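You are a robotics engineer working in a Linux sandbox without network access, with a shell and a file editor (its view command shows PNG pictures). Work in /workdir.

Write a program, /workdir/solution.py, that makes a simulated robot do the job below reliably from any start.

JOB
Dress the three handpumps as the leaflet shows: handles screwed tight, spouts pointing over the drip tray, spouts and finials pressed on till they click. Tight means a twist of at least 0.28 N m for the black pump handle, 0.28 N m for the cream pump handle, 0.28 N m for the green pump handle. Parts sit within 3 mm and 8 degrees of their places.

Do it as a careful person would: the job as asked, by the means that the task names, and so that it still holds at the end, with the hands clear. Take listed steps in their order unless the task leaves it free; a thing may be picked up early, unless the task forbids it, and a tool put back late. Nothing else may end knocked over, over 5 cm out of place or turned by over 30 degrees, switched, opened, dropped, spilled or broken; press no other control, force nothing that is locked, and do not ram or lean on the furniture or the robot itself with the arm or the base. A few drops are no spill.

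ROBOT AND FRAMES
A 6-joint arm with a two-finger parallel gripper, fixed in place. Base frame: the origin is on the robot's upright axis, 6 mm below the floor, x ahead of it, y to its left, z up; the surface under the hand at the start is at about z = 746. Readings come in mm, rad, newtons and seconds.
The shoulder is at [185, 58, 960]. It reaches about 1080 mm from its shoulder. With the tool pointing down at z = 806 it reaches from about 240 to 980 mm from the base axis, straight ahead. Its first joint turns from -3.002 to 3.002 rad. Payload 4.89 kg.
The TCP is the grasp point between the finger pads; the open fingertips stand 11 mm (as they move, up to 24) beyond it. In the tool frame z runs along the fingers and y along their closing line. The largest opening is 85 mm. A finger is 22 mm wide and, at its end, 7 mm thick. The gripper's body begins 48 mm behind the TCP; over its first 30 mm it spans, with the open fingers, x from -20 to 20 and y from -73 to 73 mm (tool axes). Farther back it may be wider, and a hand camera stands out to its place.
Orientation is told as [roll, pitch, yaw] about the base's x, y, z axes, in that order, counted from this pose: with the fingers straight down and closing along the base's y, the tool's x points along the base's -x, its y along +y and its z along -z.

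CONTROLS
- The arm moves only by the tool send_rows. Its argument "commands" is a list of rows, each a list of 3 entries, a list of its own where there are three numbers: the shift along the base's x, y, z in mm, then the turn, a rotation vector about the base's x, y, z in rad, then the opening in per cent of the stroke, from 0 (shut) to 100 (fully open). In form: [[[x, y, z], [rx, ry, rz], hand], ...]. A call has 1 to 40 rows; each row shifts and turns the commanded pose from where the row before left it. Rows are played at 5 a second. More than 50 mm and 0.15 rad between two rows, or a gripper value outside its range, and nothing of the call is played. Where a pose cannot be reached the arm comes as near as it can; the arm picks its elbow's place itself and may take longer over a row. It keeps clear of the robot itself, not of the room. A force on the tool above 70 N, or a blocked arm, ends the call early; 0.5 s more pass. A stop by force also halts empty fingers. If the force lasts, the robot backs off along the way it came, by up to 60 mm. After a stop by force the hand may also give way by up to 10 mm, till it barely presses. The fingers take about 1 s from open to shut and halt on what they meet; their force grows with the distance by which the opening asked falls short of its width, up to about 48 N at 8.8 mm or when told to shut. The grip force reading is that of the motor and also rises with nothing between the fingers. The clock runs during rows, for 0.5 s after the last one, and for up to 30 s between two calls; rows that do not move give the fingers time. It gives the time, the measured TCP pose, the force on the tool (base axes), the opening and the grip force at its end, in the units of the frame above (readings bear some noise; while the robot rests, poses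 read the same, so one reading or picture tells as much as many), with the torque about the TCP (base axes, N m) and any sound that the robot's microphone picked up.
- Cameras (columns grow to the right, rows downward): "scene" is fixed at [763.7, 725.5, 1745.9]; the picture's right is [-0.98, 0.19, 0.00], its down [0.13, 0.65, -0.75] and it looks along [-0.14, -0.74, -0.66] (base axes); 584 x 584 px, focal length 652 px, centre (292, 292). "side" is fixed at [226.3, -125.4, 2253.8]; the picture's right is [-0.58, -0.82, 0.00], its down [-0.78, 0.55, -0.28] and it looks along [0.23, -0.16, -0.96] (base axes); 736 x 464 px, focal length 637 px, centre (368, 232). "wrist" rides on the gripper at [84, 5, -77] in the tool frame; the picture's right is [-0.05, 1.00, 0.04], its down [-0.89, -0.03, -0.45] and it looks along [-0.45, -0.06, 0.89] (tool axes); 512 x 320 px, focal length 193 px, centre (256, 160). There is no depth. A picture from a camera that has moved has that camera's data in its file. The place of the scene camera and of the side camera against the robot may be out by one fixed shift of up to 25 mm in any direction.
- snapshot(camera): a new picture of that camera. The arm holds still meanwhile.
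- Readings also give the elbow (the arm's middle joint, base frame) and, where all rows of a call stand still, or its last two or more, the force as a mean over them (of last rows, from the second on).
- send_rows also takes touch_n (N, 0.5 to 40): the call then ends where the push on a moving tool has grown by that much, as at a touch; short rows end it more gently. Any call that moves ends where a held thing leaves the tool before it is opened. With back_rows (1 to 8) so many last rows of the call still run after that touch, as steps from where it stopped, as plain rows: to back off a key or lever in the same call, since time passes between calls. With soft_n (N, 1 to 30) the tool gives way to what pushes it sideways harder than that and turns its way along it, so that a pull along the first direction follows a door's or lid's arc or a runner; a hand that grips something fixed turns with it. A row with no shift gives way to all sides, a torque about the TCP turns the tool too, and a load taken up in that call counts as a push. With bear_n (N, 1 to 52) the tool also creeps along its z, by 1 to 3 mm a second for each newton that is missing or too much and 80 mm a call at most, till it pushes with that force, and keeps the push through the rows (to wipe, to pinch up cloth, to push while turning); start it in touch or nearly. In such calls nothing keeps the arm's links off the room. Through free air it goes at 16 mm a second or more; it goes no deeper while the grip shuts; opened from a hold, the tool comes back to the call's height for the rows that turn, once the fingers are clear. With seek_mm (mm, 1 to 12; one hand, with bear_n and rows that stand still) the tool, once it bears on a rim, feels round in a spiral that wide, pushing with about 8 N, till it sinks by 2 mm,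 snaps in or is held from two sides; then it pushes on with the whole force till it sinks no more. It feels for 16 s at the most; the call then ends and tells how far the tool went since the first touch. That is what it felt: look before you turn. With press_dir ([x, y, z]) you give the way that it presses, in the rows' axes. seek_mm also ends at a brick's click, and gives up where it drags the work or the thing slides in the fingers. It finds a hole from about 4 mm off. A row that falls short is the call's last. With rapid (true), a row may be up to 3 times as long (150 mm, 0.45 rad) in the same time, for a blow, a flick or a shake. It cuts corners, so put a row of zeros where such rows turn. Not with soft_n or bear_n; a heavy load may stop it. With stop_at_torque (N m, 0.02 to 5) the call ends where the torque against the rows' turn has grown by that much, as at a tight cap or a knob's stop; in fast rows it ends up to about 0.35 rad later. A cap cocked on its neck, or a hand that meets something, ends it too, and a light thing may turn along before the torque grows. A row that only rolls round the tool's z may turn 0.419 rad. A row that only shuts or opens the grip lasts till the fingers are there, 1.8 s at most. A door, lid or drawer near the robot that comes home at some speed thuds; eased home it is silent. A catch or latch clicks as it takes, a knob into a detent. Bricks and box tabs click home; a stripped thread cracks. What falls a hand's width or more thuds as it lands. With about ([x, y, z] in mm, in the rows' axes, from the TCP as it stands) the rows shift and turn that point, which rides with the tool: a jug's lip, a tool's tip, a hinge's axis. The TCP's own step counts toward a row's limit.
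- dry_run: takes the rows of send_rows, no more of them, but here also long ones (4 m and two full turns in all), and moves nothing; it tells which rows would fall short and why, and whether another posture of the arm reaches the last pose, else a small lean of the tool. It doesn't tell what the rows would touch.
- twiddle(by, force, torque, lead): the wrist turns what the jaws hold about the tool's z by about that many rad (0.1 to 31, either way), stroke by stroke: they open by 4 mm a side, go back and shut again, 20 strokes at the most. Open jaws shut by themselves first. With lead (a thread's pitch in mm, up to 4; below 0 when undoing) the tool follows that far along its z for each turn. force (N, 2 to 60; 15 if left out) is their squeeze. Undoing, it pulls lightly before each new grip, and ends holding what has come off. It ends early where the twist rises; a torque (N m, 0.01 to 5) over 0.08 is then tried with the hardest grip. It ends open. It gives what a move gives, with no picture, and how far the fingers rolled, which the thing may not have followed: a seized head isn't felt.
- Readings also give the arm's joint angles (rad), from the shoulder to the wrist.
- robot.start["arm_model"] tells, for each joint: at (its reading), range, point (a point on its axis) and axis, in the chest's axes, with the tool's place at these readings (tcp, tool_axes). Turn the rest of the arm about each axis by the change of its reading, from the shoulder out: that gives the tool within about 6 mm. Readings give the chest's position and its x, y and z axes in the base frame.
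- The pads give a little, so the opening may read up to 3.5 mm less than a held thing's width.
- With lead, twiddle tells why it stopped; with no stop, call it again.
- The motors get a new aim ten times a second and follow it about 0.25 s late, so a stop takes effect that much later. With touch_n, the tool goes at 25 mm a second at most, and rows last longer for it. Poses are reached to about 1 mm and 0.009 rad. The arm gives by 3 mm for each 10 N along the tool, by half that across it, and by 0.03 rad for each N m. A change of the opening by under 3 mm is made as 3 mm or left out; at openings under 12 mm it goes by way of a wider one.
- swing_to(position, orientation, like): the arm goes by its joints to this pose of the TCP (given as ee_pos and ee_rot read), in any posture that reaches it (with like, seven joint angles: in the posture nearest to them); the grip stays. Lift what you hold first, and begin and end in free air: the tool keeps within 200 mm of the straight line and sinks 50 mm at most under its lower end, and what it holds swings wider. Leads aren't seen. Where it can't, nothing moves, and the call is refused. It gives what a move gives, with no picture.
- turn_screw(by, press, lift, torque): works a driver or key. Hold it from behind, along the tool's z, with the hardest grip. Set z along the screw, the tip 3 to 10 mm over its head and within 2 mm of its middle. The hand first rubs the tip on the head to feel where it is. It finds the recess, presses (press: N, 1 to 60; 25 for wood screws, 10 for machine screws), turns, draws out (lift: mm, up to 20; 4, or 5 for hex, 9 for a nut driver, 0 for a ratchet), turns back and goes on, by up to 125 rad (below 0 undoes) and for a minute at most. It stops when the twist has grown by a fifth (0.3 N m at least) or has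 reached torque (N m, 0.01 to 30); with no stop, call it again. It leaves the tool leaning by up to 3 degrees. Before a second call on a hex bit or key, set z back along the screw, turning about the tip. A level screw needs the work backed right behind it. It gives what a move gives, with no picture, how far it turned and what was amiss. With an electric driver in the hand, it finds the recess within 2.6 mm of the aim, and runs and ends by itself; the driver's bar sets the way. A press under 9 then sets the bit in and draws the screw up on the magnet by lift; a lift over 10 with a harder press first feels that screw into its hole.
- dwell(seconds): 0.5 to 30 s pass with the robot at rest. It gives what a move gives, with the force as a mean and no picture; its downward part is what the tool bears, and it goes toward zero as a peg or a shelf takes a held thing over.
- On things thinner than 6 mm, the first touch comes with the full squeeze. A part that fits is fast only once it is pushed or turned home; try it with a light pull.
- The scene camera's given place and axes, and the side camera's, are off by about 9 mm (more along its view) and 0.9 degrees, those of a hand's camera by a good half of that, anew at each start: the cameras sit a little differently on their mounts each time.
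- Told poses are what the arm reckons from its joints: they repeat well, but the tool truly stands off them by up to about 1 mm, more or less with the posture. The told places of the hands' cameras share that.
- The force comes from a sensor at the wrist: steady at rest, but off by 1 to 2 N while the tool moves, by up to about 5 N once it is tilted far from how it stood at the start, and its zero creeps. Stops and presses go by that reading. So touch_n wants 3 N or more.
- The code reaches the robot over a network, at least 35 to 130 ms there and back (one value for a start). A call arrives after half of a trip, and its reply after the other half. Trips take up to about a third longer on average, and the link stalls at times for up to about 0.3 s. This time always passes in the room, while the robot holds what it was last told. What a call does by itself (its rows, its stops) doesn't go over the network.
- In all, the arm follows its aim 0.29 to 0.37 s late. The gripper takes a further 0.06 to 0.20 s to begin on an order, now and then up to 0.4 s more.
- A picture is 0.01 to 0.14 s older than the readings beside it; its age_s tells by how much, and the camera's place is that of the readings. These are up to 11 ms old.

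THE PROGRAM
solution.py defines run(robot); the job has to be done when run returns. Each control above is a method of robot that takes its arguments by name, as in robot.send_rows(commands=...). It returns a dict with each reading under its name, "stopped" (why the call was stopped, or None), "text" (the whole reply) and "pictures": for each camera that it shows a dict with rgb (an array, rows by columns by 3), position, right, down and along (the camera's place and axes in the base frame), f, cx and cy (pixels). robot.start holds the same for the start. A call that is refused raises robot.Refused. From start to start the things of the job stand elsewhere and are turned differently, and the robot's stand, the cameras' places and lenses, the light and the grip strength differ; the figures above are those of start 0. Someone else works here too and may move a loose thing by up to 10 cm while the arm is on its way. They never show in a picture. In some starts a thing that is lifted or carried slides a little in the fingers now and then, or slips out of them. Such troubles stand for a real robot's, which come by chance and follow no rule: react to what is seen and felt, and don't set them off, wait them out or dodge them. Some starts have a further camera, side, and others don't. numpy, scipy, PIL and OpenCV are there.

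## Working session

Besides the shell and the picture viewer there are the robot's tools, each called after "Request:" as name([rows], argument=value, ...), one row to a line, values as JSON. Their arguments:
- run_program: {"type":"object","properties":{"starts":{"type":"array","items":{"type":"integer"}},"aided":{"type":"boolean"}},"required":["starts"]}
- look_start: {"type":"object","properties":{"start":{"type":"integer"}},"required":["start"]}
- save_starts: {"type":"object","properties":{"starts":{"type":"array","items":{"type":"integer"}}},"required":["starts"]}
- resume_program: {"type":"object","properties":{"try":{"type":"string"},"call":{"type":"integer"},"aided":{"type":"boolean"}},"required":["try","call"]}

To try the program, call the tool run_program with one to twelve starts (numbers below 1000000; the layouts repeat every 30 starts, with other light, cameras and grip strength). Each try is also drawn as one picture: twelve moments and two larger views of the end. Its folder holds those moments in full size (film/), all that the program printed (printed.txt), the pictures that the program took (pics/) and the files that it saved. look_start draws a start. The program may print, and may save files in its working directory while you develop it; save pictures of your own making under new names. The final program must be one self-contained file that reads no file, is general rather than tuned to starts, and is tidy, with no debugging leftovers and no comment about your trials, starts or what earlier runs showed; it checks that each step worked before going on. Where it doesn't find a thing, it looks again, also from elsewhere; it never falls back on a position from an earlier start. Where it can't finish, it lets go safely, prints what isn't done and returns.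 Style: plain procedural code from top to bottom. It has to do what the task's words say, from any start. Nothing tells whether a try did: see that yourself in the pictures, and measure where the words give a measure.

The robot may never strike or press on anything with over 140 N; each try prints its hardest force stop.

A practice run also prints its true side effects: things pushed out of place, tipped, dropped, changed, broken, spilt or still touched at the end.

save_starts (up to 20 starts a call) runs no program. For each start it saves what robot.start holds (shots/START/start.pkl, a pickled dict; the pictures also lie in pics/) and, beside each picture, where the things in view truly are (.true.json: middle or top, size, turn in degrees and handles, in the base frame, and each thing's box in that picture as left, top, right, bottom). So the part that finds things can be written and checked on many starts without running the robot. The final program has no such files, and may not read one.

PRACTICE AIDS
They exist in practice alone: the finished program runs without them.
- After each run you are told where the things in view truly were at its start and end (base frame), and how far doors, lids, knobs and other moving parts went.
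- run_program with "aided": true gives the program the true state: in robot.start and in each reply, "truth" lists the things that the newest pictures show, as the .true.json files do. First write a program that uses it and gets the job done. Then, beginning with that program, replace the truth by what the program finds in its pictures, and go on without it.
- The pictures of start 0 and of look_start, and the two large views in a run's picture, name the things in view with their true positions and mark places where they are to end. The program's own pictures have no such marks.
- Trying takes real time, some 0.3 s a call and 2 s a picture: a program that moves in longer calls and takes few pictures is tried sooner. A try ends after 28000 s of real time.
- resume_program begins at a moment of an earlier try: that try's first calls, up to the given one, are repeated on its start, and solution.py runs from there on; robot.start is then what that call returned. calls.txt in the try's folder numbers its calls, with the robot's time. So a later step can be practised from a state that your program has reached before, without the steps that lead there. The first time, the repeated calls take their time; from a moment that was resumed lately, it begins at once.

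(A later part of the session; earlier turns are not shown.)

Request:
run_program(starts=[30,40,41,42,45,49,52,53], aided=true)

```text
start 30: the program ran to its end; ended at 1085 s after 453 calls; force stops 0; side effects: none; picture: runs/024_start30/film.png
truly, at the start (base frame, mm): drip tray middle [467.0, -302.0, 756.0], turned 40.0 degrees; drip grid middle [458.0, -592.0, 760.0], turned -41.0 degrees; pillar collar middle [632.0, -89.0, 753.0], turned -122.0 degrees; red pump clip middle [231.0, -382.0, 781.0], turned 67.0 degrees; handle ferrule middle [662.0, 54.0, 759.0], turned 118.0 degrees; pillar collar middle [522.0, -86.0, 753.0], turned -132.0 degrees; blue pump clip middle [184.0, -548.0, 781.0], turned -93.0 degrees; handle ferrule middle [830.0, -344.0, 759.0], turned -92.0 degrees; pillar collar middle [1009.0, -313.0, 753.0], turned -149.0 degrees; yellow pump clip middle [338.0, -672.0, 781.0], turned 63.0 degrees; handle ferrule middle [756.0, -273.0, 759.0], turned -44.0 degrees; black pump handle middle [663.0, -133.0, 761.0], turned -41.0 degrees; brass finial middle [315.0, -320.0, 760.0], turned -7.0 degrees; swan neck spout middle [165.0, -645.0, 840.0], turned -127.0 degrees; cream pump handle middle [667.0, 27.0, 762.0], turned -81.0 degrees; brass finial middle [805.0, -232.0, 760.0], turned 100.0 degrees
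truly, at the end (base frame, mm): drip tray middle [626.0, -448.0, 762.0], turned -130.0 degrees; drip grid middle [624.0, -448.0, 770.0], turned 50.0 degrees; pillar collar middle [537.0, -374.0, 782.0], turned 3.0 degrees; red pump clip middle [596.0, -287.0, 852.0], turned -128.0 degrees; handle ferrule middle [536.0, -375.0, 846.0], turned 13.0 degrees; pillar collar middle [604.0, -294.0, 782.0], turned -82.0 degrees; blue pump clip middle [528.0, -367.0, 852.0], turned -129.0 degrees; handle ferrule middle [604.0, -293.0, 846.0], turned -106.0 degrees; pillar collar middle [469.0, -455.0, 782.0], turned 171.0 degrees; yellow pump clip middle [460.0, -447.0, 852.0], turned -131.0 degrees; handle ferrule middle [470.0, -455.0, 846.0], turned 41.0 degrees; black pump handle middle [663.0, -133.0, 761.0], turned -41.0 degrees; brass finial middle [315.0, -320.0, 760.0], turned -7.0 degrees; swan neck spout middle [666.0, -346.0, 856.0], turned -129.0 degrees; cream pump handle middle [667.0, 29.0, 762.0], turned -81.0 degrees; brass finial middle [805.0, -232.0, 760.0], turned 100.0 degrees
Trouble: the tray slipped out of the fingers.
Trouble: the ferrule slipped out of the fingers.
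Trouble: the ferrule has slid too far in the fingers.
Trouble: there is no place to set the ferrule down.
Trouble: there is no place to set the ferrule down.
Trouble: there is no place to set the ferrule down.
Trouble: there is no place to set the ferrule down.
Trouble: there is no place to set the ferrule down.
Trouble: there is no place to set the ferrule down.
Trouble: there is no place to set the ferrule down.
Trouble: there is no place to set the ferrule down.
Trouble: there is no place to set the ferrule down.
Trouble: there is no place to set the ferrule down.
Not done: ferrule, black handle, cream handle, green handle, finial, finial, finial.
plinth [ 536.3 -373.2  745.4] yaw -130.0 s 0.953 real 1233

start 40: the program ran to its end; ended at 1499 s after 628 calls; force stops 0; side effects: none; picture: runs/024_start40/film.png
truly, at the start (base frame, mm): drip tray middle [386.0, -441.0, 760.0], turned -43.0 degrees; drip grid middle [536.0, -219.0, 764.0], turned -139.0 degrees; pillar collar middle [935.0, 90.0, 757.0], turned 57.0 degrees; red pump clip middle [380.0, -532.0, 785.0], turned -125.0 degrees; handle ferrule middle [812.0, -301.0, 763.0], turned -24.0 degrees; pillar collar middle [664.0, 98.0, 757.0], turned -54.0 degrees; blue pump clip middle [392.0, -783.0, 785.0], turned 92.0 degrees; handle ferrule middle [947.0, -274.0, 763.0], turned 69.0 degrees; pillar collar middle [625.0, -9.0, 757.0], turned -44.0 degrees; yellow pump clip middle [200.0, -553.0, 785.0], turned 12.0 degrees; handle ferrule middle [527.0, -98.0, 763.0], turned -88.0 degrees; black pump handle middle [857.0, -48.0, 778.0], turned -176.0 degrees; brass finial middle [738.0, 165.0, 763.0], turned 87.0 degrees; swan neck spout middle [326.0, -590.0, 844.0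], turned -123.0 degrees; cream pump handle middle [693.0, -10.0, 765.0], turned -145.0 degrees; brass finial middle [866.0, -181.0, 763.0], turned -170.0 degrees
truly, at the end (base frame, mm): drip tray middle [685.0, -369.0, 766.0], turned -131.0 degrees; drip grid middle [685.0, -368.0, 773.0], turned 49.0 degrees; pillar collar middle [529.0, -373.0, 786.0], turned -44.0 degrees; red pump clip middle [658.0, -208.0, 856.0], turned -131.0 degrees; handle ferrule middle [598.0, -294.0, 849.0], turned -20.0 degrees; pillar collar middle [667.0, -215.0, 786.0], turned -50.0 degrees; blue pump clip middle [590.0, -286.0, 856.0], turned -132.0 degrees; handle ferrule middle [530.0, -372.0, 849.0], turned -138.0 degrees; pillar collar middle [598.0, -294.0, 786.0], turned -131.0 degrees; yellow pump clip middle [521.0, -365.0, 856.0], turned -132.0 degrees; handle ferrule middle [667.0, -216.0, 849.0], turned -10.0 degrees; black pump handle middle [667.0, -215.0, 941.0], turned 10.0 degrees; brass finial middle [667.0, -215.0, 1024.0], turned -45.0 degrees; swan neck spout middle [727.0, -269.0, 860.0], turned -132.0 degrees; cream pump handle middle [598.0, -294.0, 941.0], turned 42.0 degrees; brass finial middle [598.0, -294.0, 1024.0], turned -17.0 degrees
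The three pumps are dressed.
plinth [ 598.  -293.5  750.1] yaw -131.3 s 0.952 real 1602

start 41: the program ran to its end; ended at 1816 s after 710 calls; force stops 1, the hardest at 70 N; side effects: none; picture: runs/024_start41/film.png
truly, at the start (base frame, mm): drip tray middle [474.0, -402.0, 742.0], turned -129.0 degrees; drip grid middle [338.0, -693.0, 746.0], turned 148.0 degrees; pillar collar middle [448.0, -312.0, 739.0], turned -59.0 degrees; red pump clip middle [194.0, -499.0, 770.0], turned 81.0 degrees; handle ferrule middle [822.0, -387.0, 745.0], turned 128.0 degrees; pillar collar middle [616.0, -162.0, 739.0], turned -38.0 degrees; blue pump clip middle [607.0, -697.0, 770.0], turned -101.0 degrees; handle ferrule middle [969.0, -158.0, 745.0], turned 14.0 degrees; pillar collar middle [718.0, -586.0, 739.0], turned -7.0 degrees; yellow pump clip middle [358.0, -372.0, 770.0], turned 172.0 degrees; handle ferrule middle [688.0, -253.0, 745.0], turned 4.0 degrees; black pump handle middle [723.0, -209.0, 748.0], turned -146.0 degrees; brass finial middle [872.0, -450.0, 746.0], turned -71.0 degrees; swan neck spout middle [139.0, -685.0, 836.0], turned -134.0 degrees; cream pump handle middle [912.0, -123.0, 758.0], turned -70.0 degrees; brass finial middle [913.0, -466.0, 746.0], turned 138.0 degrees
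truly, at the end (base frame, mm): drip tray middle [626.0, -568.0, 748.0], turned 44.0 degrees; drip grid middle [625.0, -569.0, 757.0], turned -136.0 degrees; pillar collar middle [622.0, -395.0, 771.0], turned -76.0 degrees; red pump clip middle [613.0, -385.0, 849.0], turned -137.0 degrees; handle ferrule middle [622.0, -395.0, 842.0], turned -83.0 degrees; pillar collar middle [537.0, -476.0, 771.0], turned -175.0 degrees; blue pump clip middle [529.0, -466.0, 849.0], turned -136.0 degrees; handle ferrule middle [538.0, -475.0, 842.0], turned 162.0 degrees; pillar collar middle [453.0, -556.0, 771.0], turned -65.0 degrees; yellow pump clip middle [444.0, -546.0, 849.0], turned -137.0 degrees; handle ferrule middle [453.0, -555.0, 842.0], turned -54.0 degrees; black pump handle middle [622.0, -395.0, 944.0], turned -91.0 degrees; brass finial middle [537.0, -475.0, 1036.0], turned -150.0 degrees; swan neck spout middle [683.0, -461.0, 853.0], turned -138.0 degrees; cream pump handle middle [537.0, -475.0, 944.0], turned 138.0 degrees; brass finial middle [453.0, -556.0, 1036.0], turned -69.0 degrees
Trouble: the ferrule slipped out of the fingers.
Trouble: the black handle slipped out of the fingers.
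Trouble: the hand met something on its way down.
The three pumps are dressed.
plinth [ 536.8 -475.3  730.3] yaw -136.6 s 1.063 real 1853

start 42: the program ran to its end; ended at 1835 s after 739 calls; force stops 0; side effects: none; picture: runs/024_start42/film.png
truly, at the start (base frame, mm): drip tray middle [461.0, -258.0, 757.0], turned -132.0 degrees; drip grid middle [294.0, -492.0, 761.0], turned -17.0 degrees; pillar collar middle [652.0, -17.0, 754.0], turned -130.0 degrees; red pump clip middle [492.0, -562.0, 784.0], turned -83.0 degrees; handle ferrule middle [624.0, -127.0, 760.0], turned 55.0 degrees; pillar collar middle [529.0, 3.0, 754.0], turned 35.0 degrees; blue pump clip middle [222.0, -780.0, 784.0], turned 119.0 degrees; handle ferrule middle [505.0, -119.0, 760.0], turned -113.0 degrees; pillar collar middle [749.0, -186.0, 754.0], turned -105.0 degrees; yellow pump clip middle [367.0, -220.0, 784.0], turned 146.0 degrees; handle ferrule middle [801.0, -263.0, 760.0], turned 5.0 degrees; black pump handle middle [843.0, 67.0, 763.0], turned 76.0 degrees; brass finial middle [902.0, -219.0, 761.0], turned 33.0 degrees; swan neck spout middle [230.0, -572.0, 847.0], turned -136.0 degrees; cream pump handle middle [758.0, 160.0, 763.0], turned -136.0 degrees; brass finial middle [585.0, -50.0, 761.0], turned 2.0 degrees
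truly, at the end (base frame, mm): drip tray middle [650.0, -404.0, 763.0], turned -129.0 degrees; drip grid middle [649.0, -406.0, 772.0], turned -129.0 degrees; pillar collar middle [554.0, -326.0, 785.0], turned 101.0 degrees; red pump clip middle [615.0, -231.0, 860.0], turned -130.0 degrees; handle ferrule middle [554.0, -326.0, 853.0], turned -44.0 degrees; pillar collar middle [484.0, -413.0, 785.0], turned -78.0 degrees; blue pump clip middle [545.0, -318.0, 860.0], turned -131.0 degrees; handle ferrule middle [624.0, -238.0, 853.0], turned 163.0 degrees; pillar collar middle [625.0, -239.0, 785.0], turned 51.0 degrees; yellow pump clip middle [474.0, -406.0, 860.0], turned -129.0 degrees; handle ferrule middle [483.0, -413.0, 853.0], turned 162.0 degrees; black pump handle middle [624.0, -239.0, 952.0], turned -169.0 degrees; brass finial middle [484.0, -413.0, 1040.0], turned -171.0 degrees; swan neck spout middle [693.0, -292.0, 865.0], turned -126.0 degrees; cream pump handle middle [554.0, -326.0, 952.0], turned -48.0 degrees; brass finial middle [624.0, -239.0, 1040.0], turned 159.0 degrees
Trouble: the spout is not where it was put.
Trouble: the spout has shifted.
Trouble: the hand met something on its way down.
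The three pumps are dressed.
plinth [ 553.8 -326.   746.2] yaw -128.9 s 1.023 real 1885

start 45: the program ran to its end; ended at 1578 s after 676 calls; force stops 0; side effects: none; picture: runs/024_start45/film.png
truly, at the start (base frame, mm): drip tray middle [267.0, -408.0, 750.0], turned -108.0 degrees; drip grid middle [240.0, -694.0, 754.0], turned -47.0 degrees; pillar collar middle [487.0, -257.0, 747.0], turned 158.0 degrees; red pump clip middle [411.0, -839.0, 777.0], turned -58.0 degrees; handle ferrule middle [458.0, -42.0, 753.0], turned 45.0 degrees; pillar collar middle [774.0, -130.0, 747.0], turned -37.0 degrees; blue pump clip middle [78.0, -574.0, 777.0], turned 59.0 degrees; handle ferrule middle [645.0, -37.0, 753.0], turned 63.0 degrees; pillar collar middle [661.0, -397.0, 747.0], turned 4.0 degrees; yellow pump clip middle [24.0, -951.0, 777.0], turned -78.0 degrees; handle ferrule middle [650.0, -477.0, 753.0], turned -167.0 degrees; black pump handle middle [592.0, -405.0, 764.0], turned 170.0 degrees; brass finial middle [765.0, -485.0, 754.0], turned -102.0 degrees; swan neck spout middle [30.0, -692.0, 842.0], turned -121.0 degrees; cream pump handle middle [663.0, -178.0, 770.0], turned 117.0 degrees; brass finial middle [490.0, -177.0, 754.0], turned -27.0 degrees
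truly, at the end (base frame, mm): drip tray middle [485.0, -564.0, 756.0], turned -131.0 degrees; drip grid middle [486.0, -566.0, 765.0], turned 49.0 degrees; pillar collar middle [389.0, -482.0, 778.0], turned -47.0 degrees; red pump clip middle [455.0, -387.0, 856.0], turned -131.0 degrees; handle ferrule middle [464.0, -396.0, 848.0], turned -107.0 degrees; pillar collar middle [466.0, -395.0, 778.0], turned 111.0 degrees; blue pump clip middle [380.0, -474.0, 856.0], turned -131.0 degrees; handle ferrule middle [389.0, -482.0, 848.0], turned -18.0 degrees; pillar collar middle [315.0, -569.0, 778.0], turned -37.0 degrees; yellow pump clip middle [305.0, -561.0, 856.0], turned -130.0 degrees; handle ferrule middle [314.0, -570.0, 848.0], turned -17.0 degrees; black pump handle middle [465.0, -395.0, 949.0], turned -74.0 degrees; brass finial middle [314.0, -569.0, 1040.0], turned 65.0 degrees; swan neck spout middle [532.0, -453.0, 860.0], turned -129.0 degrees; cream pump handle middle [390.0, -482.0, 949.0], turned -62.0 degrees; brass finial middle [465.0, -395.0, 1040.0], turned 139.0 degrees
The three pumps are dressed.
plinth [ 388.6 -481.5  740.1] yaw -130.9 s 1.047 real 1667

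start 49: the program ran to its end; ended at 116 s after 40 calls; force stops 0; side effects: none; picture: runs/024_start49/film.png
truly, at the start (base frame, mm): drip tray middle [461.0, -328.0, 757.0], turned -144.0 degrees; drip grid middle [350.0, -592.0, 761.0], turned -43.0 degrees; pillar collar middle [456.0, -156.0, 754.0], turned -58.0 degrees; red pump clip middle [466.0, -812.0, 784.0], turned 62.0 degrees; handle ferrule middle [917.0, -350.0, 760.0], turned -108.0 degrees; pillar collar middle [603.0, -163.0, 754.0], turned -177.0 degrees; blue pump clip middle [214.0, -624.0, 784.0], turned -65.0 degrees; handle ferrule middle [674.0, -305.0, 760.0], turned -81.0 degrees; pillar collar middle [698.0, -525.0, 754.0], turned -23.0 degrees; yellow pump clip middle [147.0, -565.0, 784.0], turned 147.0 degrees; handle ferrule middle [511.0, -107.0, 760.0], turned -70.0 degrees; black pump handle middle [727.0, -359.0, 769.0], turned -168.0 degrees; brass finial middle [931.0, -297.0, 761.0], turned -130.0 degrees; swan neck spout middle [110.0, -709.0, 850.0], turned -134.0 degrees; cream pump handle middle [771.0, -406.0, 763.0], turned 11.0 degrees; brass finial middle [732.0, -171.0, 761.0], turned -10.0 degrees
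truly, at the end (base frame, mm): drip tray middle [461.0, -328.0, 757.0], turned -144.0 degrees; drip grid middle [350.0, -592.0, 761.0], turned -43.0 degrees; pillar collar middle [456.0, -156.0, 754.0], turned -58.0 degrees; red pump clip middle [466.0, -812.0, 784.0], turned 62.0 degrees; handle ferrule middle [917.0, -350.0, 760.0], turned -108.0 degrees; pillar collar middle [603.0, -163.0, 754.0], turned -177.0 degrees; blue pump clip middle [214.0, -624.0, 784.0], turned -65.0 degrees; handle ferrule middle [674.0, -305.0, 760.0], turned -81.0 degrees; pillar collar middle [698.0, -525.0, 754.0], turned -23.0 degrees; yellow pump clip middle [147.0, -565.0, 784.0], turned 147.0 degrees; handle ferrule middle [511.0, -107.0, 760.0], turned -70.0 degrees; black pump handle middle [727.0, -359.0, 769.0], turned -168.0 degrees; brass finial middle [931.0, -297.0, 761.0], turned -130.0 degrees; swan neck spout middle [110.0, -709.0, 850.0], turned -134.0 degrees; cream pump handle middle [771.0, -406.0, 763.0], turned 11.0 degrees; brass finial middle [732.0, -171.0, 761.0], turned -10.0 degrees
Trouble: the leaflet could not be read.
Not done: no part is fitted.
plinth [ 511.3 -428.4  745.1] yaw -132.7 s 1.055 real 221

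start 52: the program ran to its end; ended at 1772 s after 704 calls; force stops 0; side effects: none; picture: runs/024_start52/film.png
truly, at the start (base frame, mm): drip tray middle [330.0, -446.0, 744.0], turned -133.0 degrees; drip grid middle [463.0, -626.0, 748.0], turned -47.0 degrees; pillar collar middle [980.0, -37.0, 741.0], turned 29.0 degrees; red pump clip middle [414.0, -926.0, 771.0], turned -43.0 degrees; handle ferrule middle [874.0, -399.0, 747.0], turned -147.0 degrees; pillar collar middle [819.0, -267.0, 741.0], turned -133.0 degrees; blue pump clip middle [251.0, -809.0, 771.0], turned 31.0 degrees; handle ferrule middle [883.0, -349.0, 747.0], turned 179.0 degrees; pillar collar middle [653.0, -167.0, 741.0], turned 178.0 degrees; yellow pump clip middle [414.0, -698.0, 771.0], turned 138.0 degrees; handle ferrule middle [848.0, -500.0, 747.0], turned -57.0 degrees; black pump handle middle [727.0, -57.0, 750.0], turned -115.0 degrees; brass finial middle [958.0, -312.0, 748.0], turned 126.0 degrees; swan neck spout middle [232.0, -659.0, 837.0], turned -126.0 degrees; cream pump handle middle [969.0, -403.0, 750.0], turned -62.0 degrees; brass finial middle [793.0, -40.0, 748.0], turned 81.0 degrees
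truly, at the end (base frame, mm): drip tray middle [718.0, -519.0, 750.0], turned -135.0 degrees; drip grid middle [718.0, -518.0, 759.0], turned -135.0 degrees; pillar collar middle [627.0, -427.0, 773.0], turned -75.0 degrees; red pump clip middle [700.0, -337.0, 851.0], turned -131.0 degrees; handle ferrule middle [628.0, -427.0, 843.0], turned 114.0 degrees; pillar collar middle [544.0, -508.0, 773.0], turned 164.0 degrees; blue pump clip middle [618.0, -418.0, 851.0], turned -135.0 degrees; handle ferrule middle [710.0, -345.0, 843.0], turned -27.0 degrees; pillar collar middle [710.0, -345.0, 773.0], turned 164.0 degrees; yellow pump clip middle [536.0, -500.0, 851.0], turned -135.0 degrees; handle ferrule middle [545.0, -509.0, 843.0], turned 63.0 degrees; black pump handle middle [710.0, -345.0, 946.0], turned -96.0 degrees; brass finial middle [627.0, -427.0, 1038.0], turned -85.0 degrees; swan neck spout middle [772.0, -410.0, 855.0], turned -137.0 degrees; cream pump handle middle [627.0, -427.0, 946.0], turned -102.0 degrees; brass finial middle [710.0, -345.0, 1038.0], turned -123.0 degrees
Trouble: the yellow clip is not where it was.
Trouble: the hand met something on its way down.
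Trouble: the hand met something on its way down.
Trouble: the hand met something on its way down.
Trouble: the hand met something on its way down.
The three pumps are dressed.
plinth [ 627.4 -427.   732.7] yaw -135.2 s 1.059 real 1815

start 53: the program ran to its end; ended at 1816 s after 739 calls; force stops 0; side effects: none; picture: runs/024_start53/film.png
truly, at the start (base frame, mm): drip tray middle [474.0, -448.0, 753.0], turned -18.0 degrees; drip grid middle [473.0, -200.0, 757.0], turned 87.0 degrees; pillar collar middle [553.0, -4.0, 751.0], turned -174.0 degrees; red pump clip middle [438.0, -728.0, 778.0], turned -131.0 degrees; handle ferrule middle [639.0, 18.0, 756.0], turned 145.0 degrees; pillar collar middle [387.0, -8.0, 751.0], turned 63.0 degrees; blue pump clip middle [712.0, -756.0, 778.0], turned 21.0 degrees; handle ferrule middle [378.0, 107.0, 756.0], turned -102.0 degrees; pillar collar middle [856.0, 90.0, 751.0], turned 163.0 degrees; yellow pump clip middle [809.0, -416.0, 778.0], turned 86.0 degrees; handle ferrule middle [478.0, 74.0, 756.0], turned 115.0 degrees; black pump handle middle [448.0, 0.0, 759.0], turned 131.0 degrees; brass finial middle [617.0, 96.0, 757.0], turned 171.0 degrees; swan neck spout middle [423.0, -606.0, 836.0], turned -81.0 degrees; cream pump handle middle [383.0, 232.0, 758.0], turned -65.0 degrees; brass finial middle [790.0, -159.0, 757.0], turned 131.0 degrees
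truly, at the end (base frame, mm): drip tray middle [720.0, -219.0, 759.0], turned -92.0 degrees; drip grid middle [722.0, -221.0, 766.0], turned -92.0 degrees; pillar collar middle [611.0, -111.0, 779.0], turned 138.0 degrees; red pump clip middle [599.0, -111.0, 848.0], turned -92.0 degrees; handle ferrule middle [606.0, -214.0, 841.0], turned 66.0 degrees; pillar collar middle [603.0, -318.0, 779.0], turned -106.0 degrees; blue pump clip middle [595.0, -214.0, 848.0], turned -92.0 degrees; handle ferrule middle [611.0, -111.0, 841.0], turned 66.0 degrees; pillar collar middle [607.0, -214.0, 779.0], turned 146.0 degrees; yellow pump clip middle [592.0, -317.0, 848.0], turned -92.0 degrees; handle ferrule middle [603.0, -317.0, 841.0], turned -8.0 degrees; black pump handle middle [610.0, -112.0, 932.0], turned -56.0 degrees; brass finial middle [610.0, -112.0, 1013.0], turned 0.0 degrees; swan neck spout middle [689.0, -114.0, 852.0], turned -92.0 degrees; cream pump handle middle [606.0, -214.0, 932.0], turned 22.0 degrees; brass finial middle [790.0, -159.0, 757.0], turned 131.0 degrees
Trouble: the spout has slid too far in the fingers.
Trouble: the hand met something on its way down.
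Trouble: the hand met something on its way down.
Trouble: the hand met something on its way down.
Trouble: the hand met something on its way down.
Trouble: the hand met something on its way down.
Trouble: the hand met something on its way down.
Trouble: the hand met something on its way down.
Trouble: the hand met something on its way down.
Trouble: the hand met something on its way down.
Trouble: the hand met something on its way down.
Not done: finial, finial.
plinth [ 606.8 -214.7  743.7] yaw -92.1 s 0.938 real 1771
```

```bash
cd /workdir && ls && wc -l src/*.py dev.py
```

```text
ba.py
bak
dev.py
e1.py
e2.py
e3.py
e4.py
e5.py
e6.py
e7.py
ed.py
lg.py
lib.py
ls.sh
m0.py
meas.pkl
meas.py
mk.sh
off.py
ortho0.py
pics
runs
sheet.py
shots
sl.py
solution.py
src
start0
sv.py
t.py
t1.py
t10.py
t11.py
t2.py
t3.py
t4.py
t5.py
t6.py
t7.py
t8.py
t9.py
tile.py
v
x_exp_old.py
xlib.py
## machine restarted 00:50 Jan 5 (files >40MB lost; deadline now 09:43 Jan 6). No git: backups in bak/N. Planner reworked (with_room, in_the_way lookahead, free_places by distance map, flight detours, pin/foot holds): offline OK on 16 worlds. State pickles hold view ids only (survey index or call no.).
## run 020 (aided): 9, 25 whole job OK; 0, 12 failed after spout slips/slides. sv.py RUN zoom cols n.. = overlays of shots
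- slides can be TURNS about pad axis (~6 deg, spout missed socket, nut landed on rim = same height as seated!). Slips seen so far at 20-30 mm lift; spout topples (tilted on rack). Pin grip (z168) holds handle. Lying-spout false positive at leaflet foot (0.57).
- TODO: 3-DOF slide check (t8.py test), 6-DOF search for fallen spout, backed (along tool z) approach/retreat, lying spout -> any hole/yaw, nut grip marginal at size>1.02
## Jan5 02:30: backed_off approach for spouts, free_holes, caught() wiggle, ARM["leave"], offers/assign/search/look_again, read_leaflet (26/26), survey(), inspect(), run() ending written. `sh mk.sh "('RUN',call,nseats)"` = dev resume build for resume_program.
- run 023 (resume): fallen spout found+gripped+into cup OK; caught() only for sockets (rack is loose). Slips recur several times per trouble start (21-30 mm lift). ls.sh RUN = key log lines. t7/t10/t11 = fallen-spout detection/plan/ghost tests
  183 src/a_shapes.py
  244 src/b_fit.py
  243 src/c_find.py
  175 src/d_arm.py
   75 src/e_travel.py
  162 src/f_survey.py
  254 src/g_plan.py
  339 src/h_work.py
  109 dev.py
 1784 total
```

```bash
cd /workdir && cat src/h_work.py
```

```text
# ---------------------------------------------------------------- taking and putting

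# A part's height over its seat at which it first meets it, below which it has entered, and below which it is home.
ENTRIES = dict(tray=(10, 6, 4), grid=(20, 13, 7), spout=(17.5, 11, 6), collar=(45, 14, 5), clip=(60, 11, 5),
               ferrule=(43.5, 14, 5), handle=(14.5, 12, 11), finial=(9.6, 6, 5))
SNAPPING = ("spout", "finial")


def lower(*targets):
    """Go through poses nearby, watching for anything in the way."""
    poses = [p for leg in zip((ARM["aim"],) + targets, targets) for p in route(*leg, 5)]
    if play(poses + poses[-1:], touch_n=6):
        require(distance(ARM["tool"], targets[-1]) < 2, "the hand met something on its way down")
    else:
        trim(targets[-1])


def let_go():
    """If the hand is at a part, open it and draw it back."""
    if ARM["leave"] is not None:
        thing, opening = ARM["leave"]
        ARM.update(held=None, leave=None)
        jaws(opening)
        move(backed_off(ARM["aim"], thing), 10)


def stayed(thing):
    return support(thing, [snap()]) > 0.3


def check_on(thing):
    """Look whether a part and those around it still lie where they were, and refine its place by the new picture."""
    view = snap()
    settle(thing, thing["views"] + [view], (3, 2, 2))
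    require(support(thing, [view]) > 0.3, f"the {name(thing)} is not where it was")
    thing["score"] = max(thing["score"], match(thing, [view], 3))
    for other in loose_parts():
        if other.get("doubts", 0) < 2 and gap_between(thing, other) < 180 and support(other, [view]) < 0.25:
            other.update(doubted=True, doubts=other.get("doubts", 0) + 1)
            raise RuntimeError(f"the {name(other)} is not where it was")


def grasp(plan):
    thing = plan["thing"]
    require(travel(backed_off(plan["tool"], thing), plan["opening"]), f"there is no way to the {name(thing)}")
    for shares in ((1, 0), (0,)):
        check_on(thing)
        tool = thing["pose"] @ inverse(plan["grip"])
        require(distance(tool, plan["tool"]) < 6, f"the {name(thing)} has shifted")
        ARM["leave"] = thing, plan["opening"]
        lower(*(backed_off(tool, thing, share) for share in shares))
    jaws(0)
    require(abs(ARM["width"] + 1 - plan["width"]) < 4.5, f"the fingers did not close on the {name(thing)}")
    grip = inverse(ARM["tool"]) @ thing["pose"]
    grip = shifted(grip, -Y * carry(grip, np.array(plan["hold"][0]) * size(thing)))
    ARM.update(held=thing, grip=grip, clicked=False)
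    thing.update(pose=ARM["tool"] @ grip, taken=grip, gripped=ARM["width"], pinched=plan["hold"][0], sag=-ARM["tool"][2, :3], views=[], clicked=False, score=1)


def lies_flat(rack):
    """Whether the rack still lies on the table, though perhaps nudged."""
    view = snap()
    if support(rack, [view]) < 0.35:
        fit(rack, [view], (2, 2, 0, 0, 0, 1), (8, 7, 6, 5, 4, 3))
    return support(rack, [view]) > 0.3


def lift(thing):
    """Lift the held part clear. A spout is set straight first, and rocked if its rack clings to it."""
    if thing["kind"] != "spout" or not upright(thing):
        move(shifted(ARM["aim"], 30 * Z), 5)
        return
    foot, rack = spot(thing, 9 * Z), things_of("spout rack")[0]
    straight = turned(ARM["aim"], np.cross(thing["pose"][:3, 2], Z), foot)
    for rock in np.array([0, 1.5, 3]) * DEG:
        move(straight, 3, touch_n=8)
        play([shifted(turned(straight, rock * turn(Z * k) @ X, foot), Z * k) for k in range(1, 22, 1 if rock else 4)])
        move(shifted(straight, 30 * Z), 5)
        if rack["pose"] is None or lies_flat(rack):
            return
    move(straight, 3, touch_n=8)
    let_go()
    raise RuntimeError("the spout did not come out of its rack")


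def slide_match(thing, view, index):
    """How much of the outline lies on edges, counting those parts that tell of a slide between the pads."""
    _, slope, offset, clarity, length = edge_offsets(thing, view, index, 2)
    weight = length * np.sqrt(1.001 - (unit(slope) @ ARM["tool"][:3, 1]) ** 2)
    return (weight * clarity * np.exp(-offset ** 2)).sum() / (weight.sum() + 5)


def look_in_hand(thing, missed=()):
    """See whether the held part has sunk or turned between the pads, and correct the grip where the picture clearly shows it.

    Grips like those with which the part has missed its seat count as less likely.
    """
    view, tool = snap(), ARM["tool"]
    taken = dict(thing, pose=tool @ thing["taken"])
    pads = pose(spot(taken, thing["pinched"]), tool[:3, :3])
    step = 3.5 / np.linalg.norm(carry(inverse(pads), skin(taken))[:, ::2], axis=1).max()
    turns = step * np.arange(-int(15 * DEG / step), int(15 * DEG / step) + 1)
    downs = [-Z] + [tool[:3, :3] @ thing["sag"]] * int(tool[2, :3] @ thing["sag"] > -0.9)
    guesses, fits = [(0.0, taken["pose"]), (0.02, thing["pose"])], [(-0.2, thing["pose"])]
    for angle, slide in itertools.product(turns, [0 * Z] + [down * far for down in downs for far in (3, 6, 9)]):
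        thing["pose"] = shifted(turned(taken["pose"], tool[:3, 1] * angle, pads[:3, 3]), slide)
        fit(thing, [view], (0.25, 0.1, 0.25, 0, 5 * step, 0), (3, 2, 2), pads)
        moved = np.hypot(np.linalg.norm(slide), angle / DEG)
        guesses.append((0.08 + 0.005 * moved, thing["pose"]) if moved else (0.0, thing["pose"]))
    for doubt, thing["pose"] in guesses:
        index = outline(thing, view, [])
        misses = sum(np.hypot(*(tool @ grip - thing["pose"])[:2, 3]) < 4 for grip in missed)
        if len(index) > 4:
            fits.append((slide_match(thing, view, index) - doubt - 0.05 * misses, thing["pose"] if doubt else taken["pose"]))
    thing["pose"] = max(fits, key=first)[1]
    ARM["grip"] = inverse(tool) @ thing["pose"]


def height_over(thing, goal):
    return (thing["pose"][2, 3] - goal[2, 3]) / size(thing)


def caught():
    """Whether the held part's foot is in a hole: it then meets the hole's wall to either side."""
    begin, felt = ARM["tool"], True
    for side in (1, -1):
        felt = felt and move(shifted(begin, 7 * side * unit(begin[:3, 1] * [1, 1, 0]) + Z), 1.5, touch_n=4)
        move(begin, 5)
    return felt


def insert(thing, goal):
    """Bring the held part over its seat and let it down by feel."""
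    socket = thing["kind"] == "spout" and depth_in(things_of("plinth")[0], goal[None, :3, 3])[0] > 0
    meets, entered, home = ENTRIES[thing["kind"]]
    above, missed = shifted(goal, Z * (meets * size(thing) + 7)), []
    for reaches in ((3, 5), (5,), (5, 9)):
        for look in (True, False):
            if not move(above @ inverse(ARM["grip"]), 5, touch_n=5):
                trim(above @ inverse(ARM["grip"]))
            if look:
                look_in_hand(thing, missed)
        for reach in (0,) + reaches:
            if reach:
                play([ARM["aim"]] * 5, bear_n=8, seek_mm=reach, press_dir=[0, 0, -1])
            touched = move(shifted(ARM["aim"], Z * (goal[2, 3] - thing["pose"][2, 3] - 9)), 2.5, touch_n=4)
            if not touched or height_over(thing, goal) < home:
                break
        if touched and height_over(thing, goal) < entered and (not socket or caught()):
            return
        missed.append(ARM["grip"])
        move(shifted(ARM["aim"], Z * (above[2, 3] + 10 - thing["pose"][2, 3])), 5)
    raise RuntimeError(f"the {name(thing)} did not go into its seat")


def press():
    """Push straight down, harder and harder and giving way sideways, till something clicks; then ease off."""
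    begin = ARM["tool"]
    for _ in range(14):
        if ARM["clicked"] or ARM["force"][2] > 58 or distance(begin, ARM["tool"]) > 7:
            break
        move(shifted(ARM["aim"], [*(0.12 * ARM["force"][:2]), -min((63 - ARM["force"][2]) / 3.3, 5)]), 2.6)
    move(ARM["tool"], 5)
    return ARM["clicked"]


def put(plan, goals):
    """Carry the held part to the plan's goal, or to another of the goals if it has slid too far for that, and leave it there."""
    thing = plan["thing"]
    for _ in range(3):
        require(travel(plan["goal"] @ inverse(ARM["grip"]), 0), f"there is no way for the {name(thing)}")
        look_in_hand(thing)
        if distance(inverse(plan["grip"]), inverse(ARM["grip"])) < 3 and np.linalg.norm(turn_between(plan["grip"], ARM["grip"])) < 3 * DEG:
            break
        plan = best_goal(dict(plan, grip=ARM["grip"]), goals, scenery(neighbours(thing)), {})
        require(plan["cost"] < np.inf, f"the {name(thing)} has slid too far in the fingers")
    ARM["leave"] = thing, plan["release"]
    if "seat" in plan or thing["kind"] == "spout" and plan["goal"][2, 2] > 0.99:
        insert(thing, plan["goal"])
    elif not move(shifted(plan["goal"], 12 * Z) @ inverse(ARM["grip"]), 5, touch_n=5):
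        move(shifted(ARM["aim"], -40 * Z), 2.5, touch_n=4)
    thing["clicked"] = "seat" in plan and thing["kind"] in SNAPPING and press()
    let_go()
    thing["pose"] = shifted(plan["goal"], 6 * Z) if "seat" in plan and thing["kind"] == "handle" else plan["goal"]
    require(stayed(thing), f"the {name(thing)} is not where it was put")


# ---------------------------------------------------------------- fastening

def hand_over(thing, height, roll, opening):
    """Lower the upright hand over a part on a pump till the TCP is at this height on it, with the last joint at this angle."""
    tool = hand_pose(thing["pose"][:3, 3] + Z * height, 0)
    tool = rolled(tool, roll - posture(tool)[0][5])
    require(travel(tool, opening), f"there is no way to the {name(thing)}")
    ARM["leave"] = thing, opening
    lower(tool)
    return tool


def screw_tight(handle):
    """Spin a handle down its thread in long strokes from above, then tighten it by the twist that the wrist feels."""
    width = 38 * size(handle)
    begin = hand_over(handle, 116 * size(handle) + fingertip(width), -2.7, width + 20)
    for _ in range(9):
        jaws(0)
        require(abs(ARM["width"] - width) < 6, f"the fingers did not close on the {name(handle)}")
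        stopped = play([rolled(ARM["aim"], 0.15 * k) for k in range(1, 37)], bear_n=6, stop_at_torque=0.35)
        if stopped:
            stopped = note(ARM["robot"].twiddle(by=3, force=40, torque=0.45))["stopped"]
        jaws(width + 20)
        if "rose to the torque" in str(stopped):
            return let_go()
        back = -2.7 - posture(ARM["aim"])[0][5]
        play([rolled(ARM["aim"], back * k / 15) for k in range(1, 16)], rapid=True)
        move(begin, 5)
        trim(begin)
    raise RuntimeError(f"the {name(handle)} did not get tight")


def press_home(thing):
    """Press a spout by its nut, or a finial with the shut fingertips."""
    if thing["kind"] == "spout":
        plan = best_plan(thing, None, neighbours(thing), HOLDS["spout"][:1])
        require(plan["cost"] < np.inf, "the hand does not get at the spout's nut")
        grasp(plan)
    else:
        ARM["clicked"] = False
        hand_over(thing, 29 * size(thing) + fingertip(0) + 10, 0, 0)
        move(shifted(ARM["aim"], -16 * Z), 2.5, touch_n=4)
    thing["clicked"] = press()
    let_go()
    require(thing["clicked"], f"the {name(thing)} did not click")


def seated(thing, seat):
    """Whether a part sits in a seat, though perhaps not yet fastened."""
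    off = min(np.linalg.norm(turn_between(thing["pose"], goal)) for goal in seat_poses(seat))
    return (thing["shape"] is seat["shape"] and np.linalg.norm((thing["pose"] - seat["pose"])[:2, 3]) < 5
            and height_over(thing, seat["pose"]) < ENTRIES[thing["kind"]][1] and off < (12 if thing["kind"] in ROUND else 6) * DEG)


# ---------------------------------------------------------------- the job

def free_hand(seats):
    """Put what the hand still holds on a free place, and draw the hand back."""
    thing = ARM["held"]
    if thing is None:
        return let_go()
    held = dict(thing=thing, grip=ARM["grip"], width=ARM["width"], cost=0)
    thing["doubted"] = True
    for rise, rests in itertools.product((0, 5, 14), parking_places(thing, seats)):
        goals = [shifted(rest, Z * rise) for rest in rests]
        plan = best_goal(held, goals, scenery(neighbours(thing)), {})
        if plan["cost"] < np.inf:
            return put(plan, goals)
    raise RuntimeError(f"there is no place to set the {name(thing)} down")


def leave_here():
    """Let what the hand holds down till it rests on something, and let go."""
    if ARM["held"] is not None:
        move(shifted(ARM["aim"], Z * (WORLD["table"] - 5 - skin(ARM["held"])[:, 2].min())), 5, touch_n=4)
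    let_go()


def work_on(seat, seats):
    """Make one move toward filling a seat. A part is in doubt while it is handled, and is looked for if that went wrong."""
    free_hand(seats)
    for thing in WORLD["things"]:
        if thing.get("doubted") or thing["pose"] is None and thing["shape"] is seat["shape"]:
            look_again(thing, seats)
    thing = next((part for part in loose_parts() if seated(part, seat)), None)
    if thing is not None:
        thing["doubted"] = True
        if thing["kind"] == "handle":
            screw_tight(thing)
        elif thing["kind"] in SNAPPING and not thing.get("clicked"):
            press_home(thing)
        thing.update(pose=seat["pose"], mounted=True, doubted=False)
        seat["part"] = thing
        return
    plan = next_move(seat, seats)
    for thing in loose_parts():
        thing["doubted"] = thing is plan["thing"] if plan["cost"] < np.inf else thing["shape"] is seat["shape"]
    require(plan["cost"] < np.inf, "no such part lies where the hand can take it")
    WORLD["failed"] += [plan["tool"], plan["goal"] @ inverse(plan["grip"])]
    grasp(plan)
    lift(plan["thing"])
    put(plan, seat_poses(seat) if "seat" in plan else [plan["goal"]])
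    del WORLD["failed"][-2:]
    plan["thing"]["doubted"] = "seat" not in plan


def attempt(step, *arguments):
    """Carry out a step. Tells whether it went without trouble."""
    try:
        step(*arguments)
    except (RuntimeError, ARM["robot"].Refused) as trouble:
        print(f"Trouble: {trouble}.")
        return False
    return True


def fill(seat, seats):
    """Get a part into a seat and fasten it. Tells whether that was done."""
    troubles = 0
    for _ in range(24):
        if "part" not in seat and troubles < 10:
            troubles += not attempt(work_on, seat, seats)
    return "part" in seat


def inspect(seats):
    """Look at the pumps from three sides; a seat whose part does not show there counts as empty."""
    plinth, views = things_of("plinth")[0], []
    for side in (-90, 0, 90):
        views += picture_of(spot(plinth, (0, 50, 120)), heading(plinth["pose"][:3, 1]) + side * DEG, 40, 320)
    for seat in seats:
        if "part" in seat and support(seat["part"], views) < 0.25:
            del seat["part"]


def run(robot):
    learn_arm(robot)
    home, seats = at_radius(ARM["tool"], 420), []
    if not attempt(survey, seats):
        print("Not done: no part is fitted.")
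        return
    for seat in seats:
        if not fill(seat, seats):
            break
    if not attempt(free_hand, seats):
        attempt(leave_here)
    attempt(inspect, seats)
    attempt(travel, at_height(home, WORLD["table"] + 430), 85)
    undone = [name(seat) for seat in seats if "part" not in seat]
    print("Not done: " + ", ".join(undone) + "." if undone else "The three pumps are dressed.")
```

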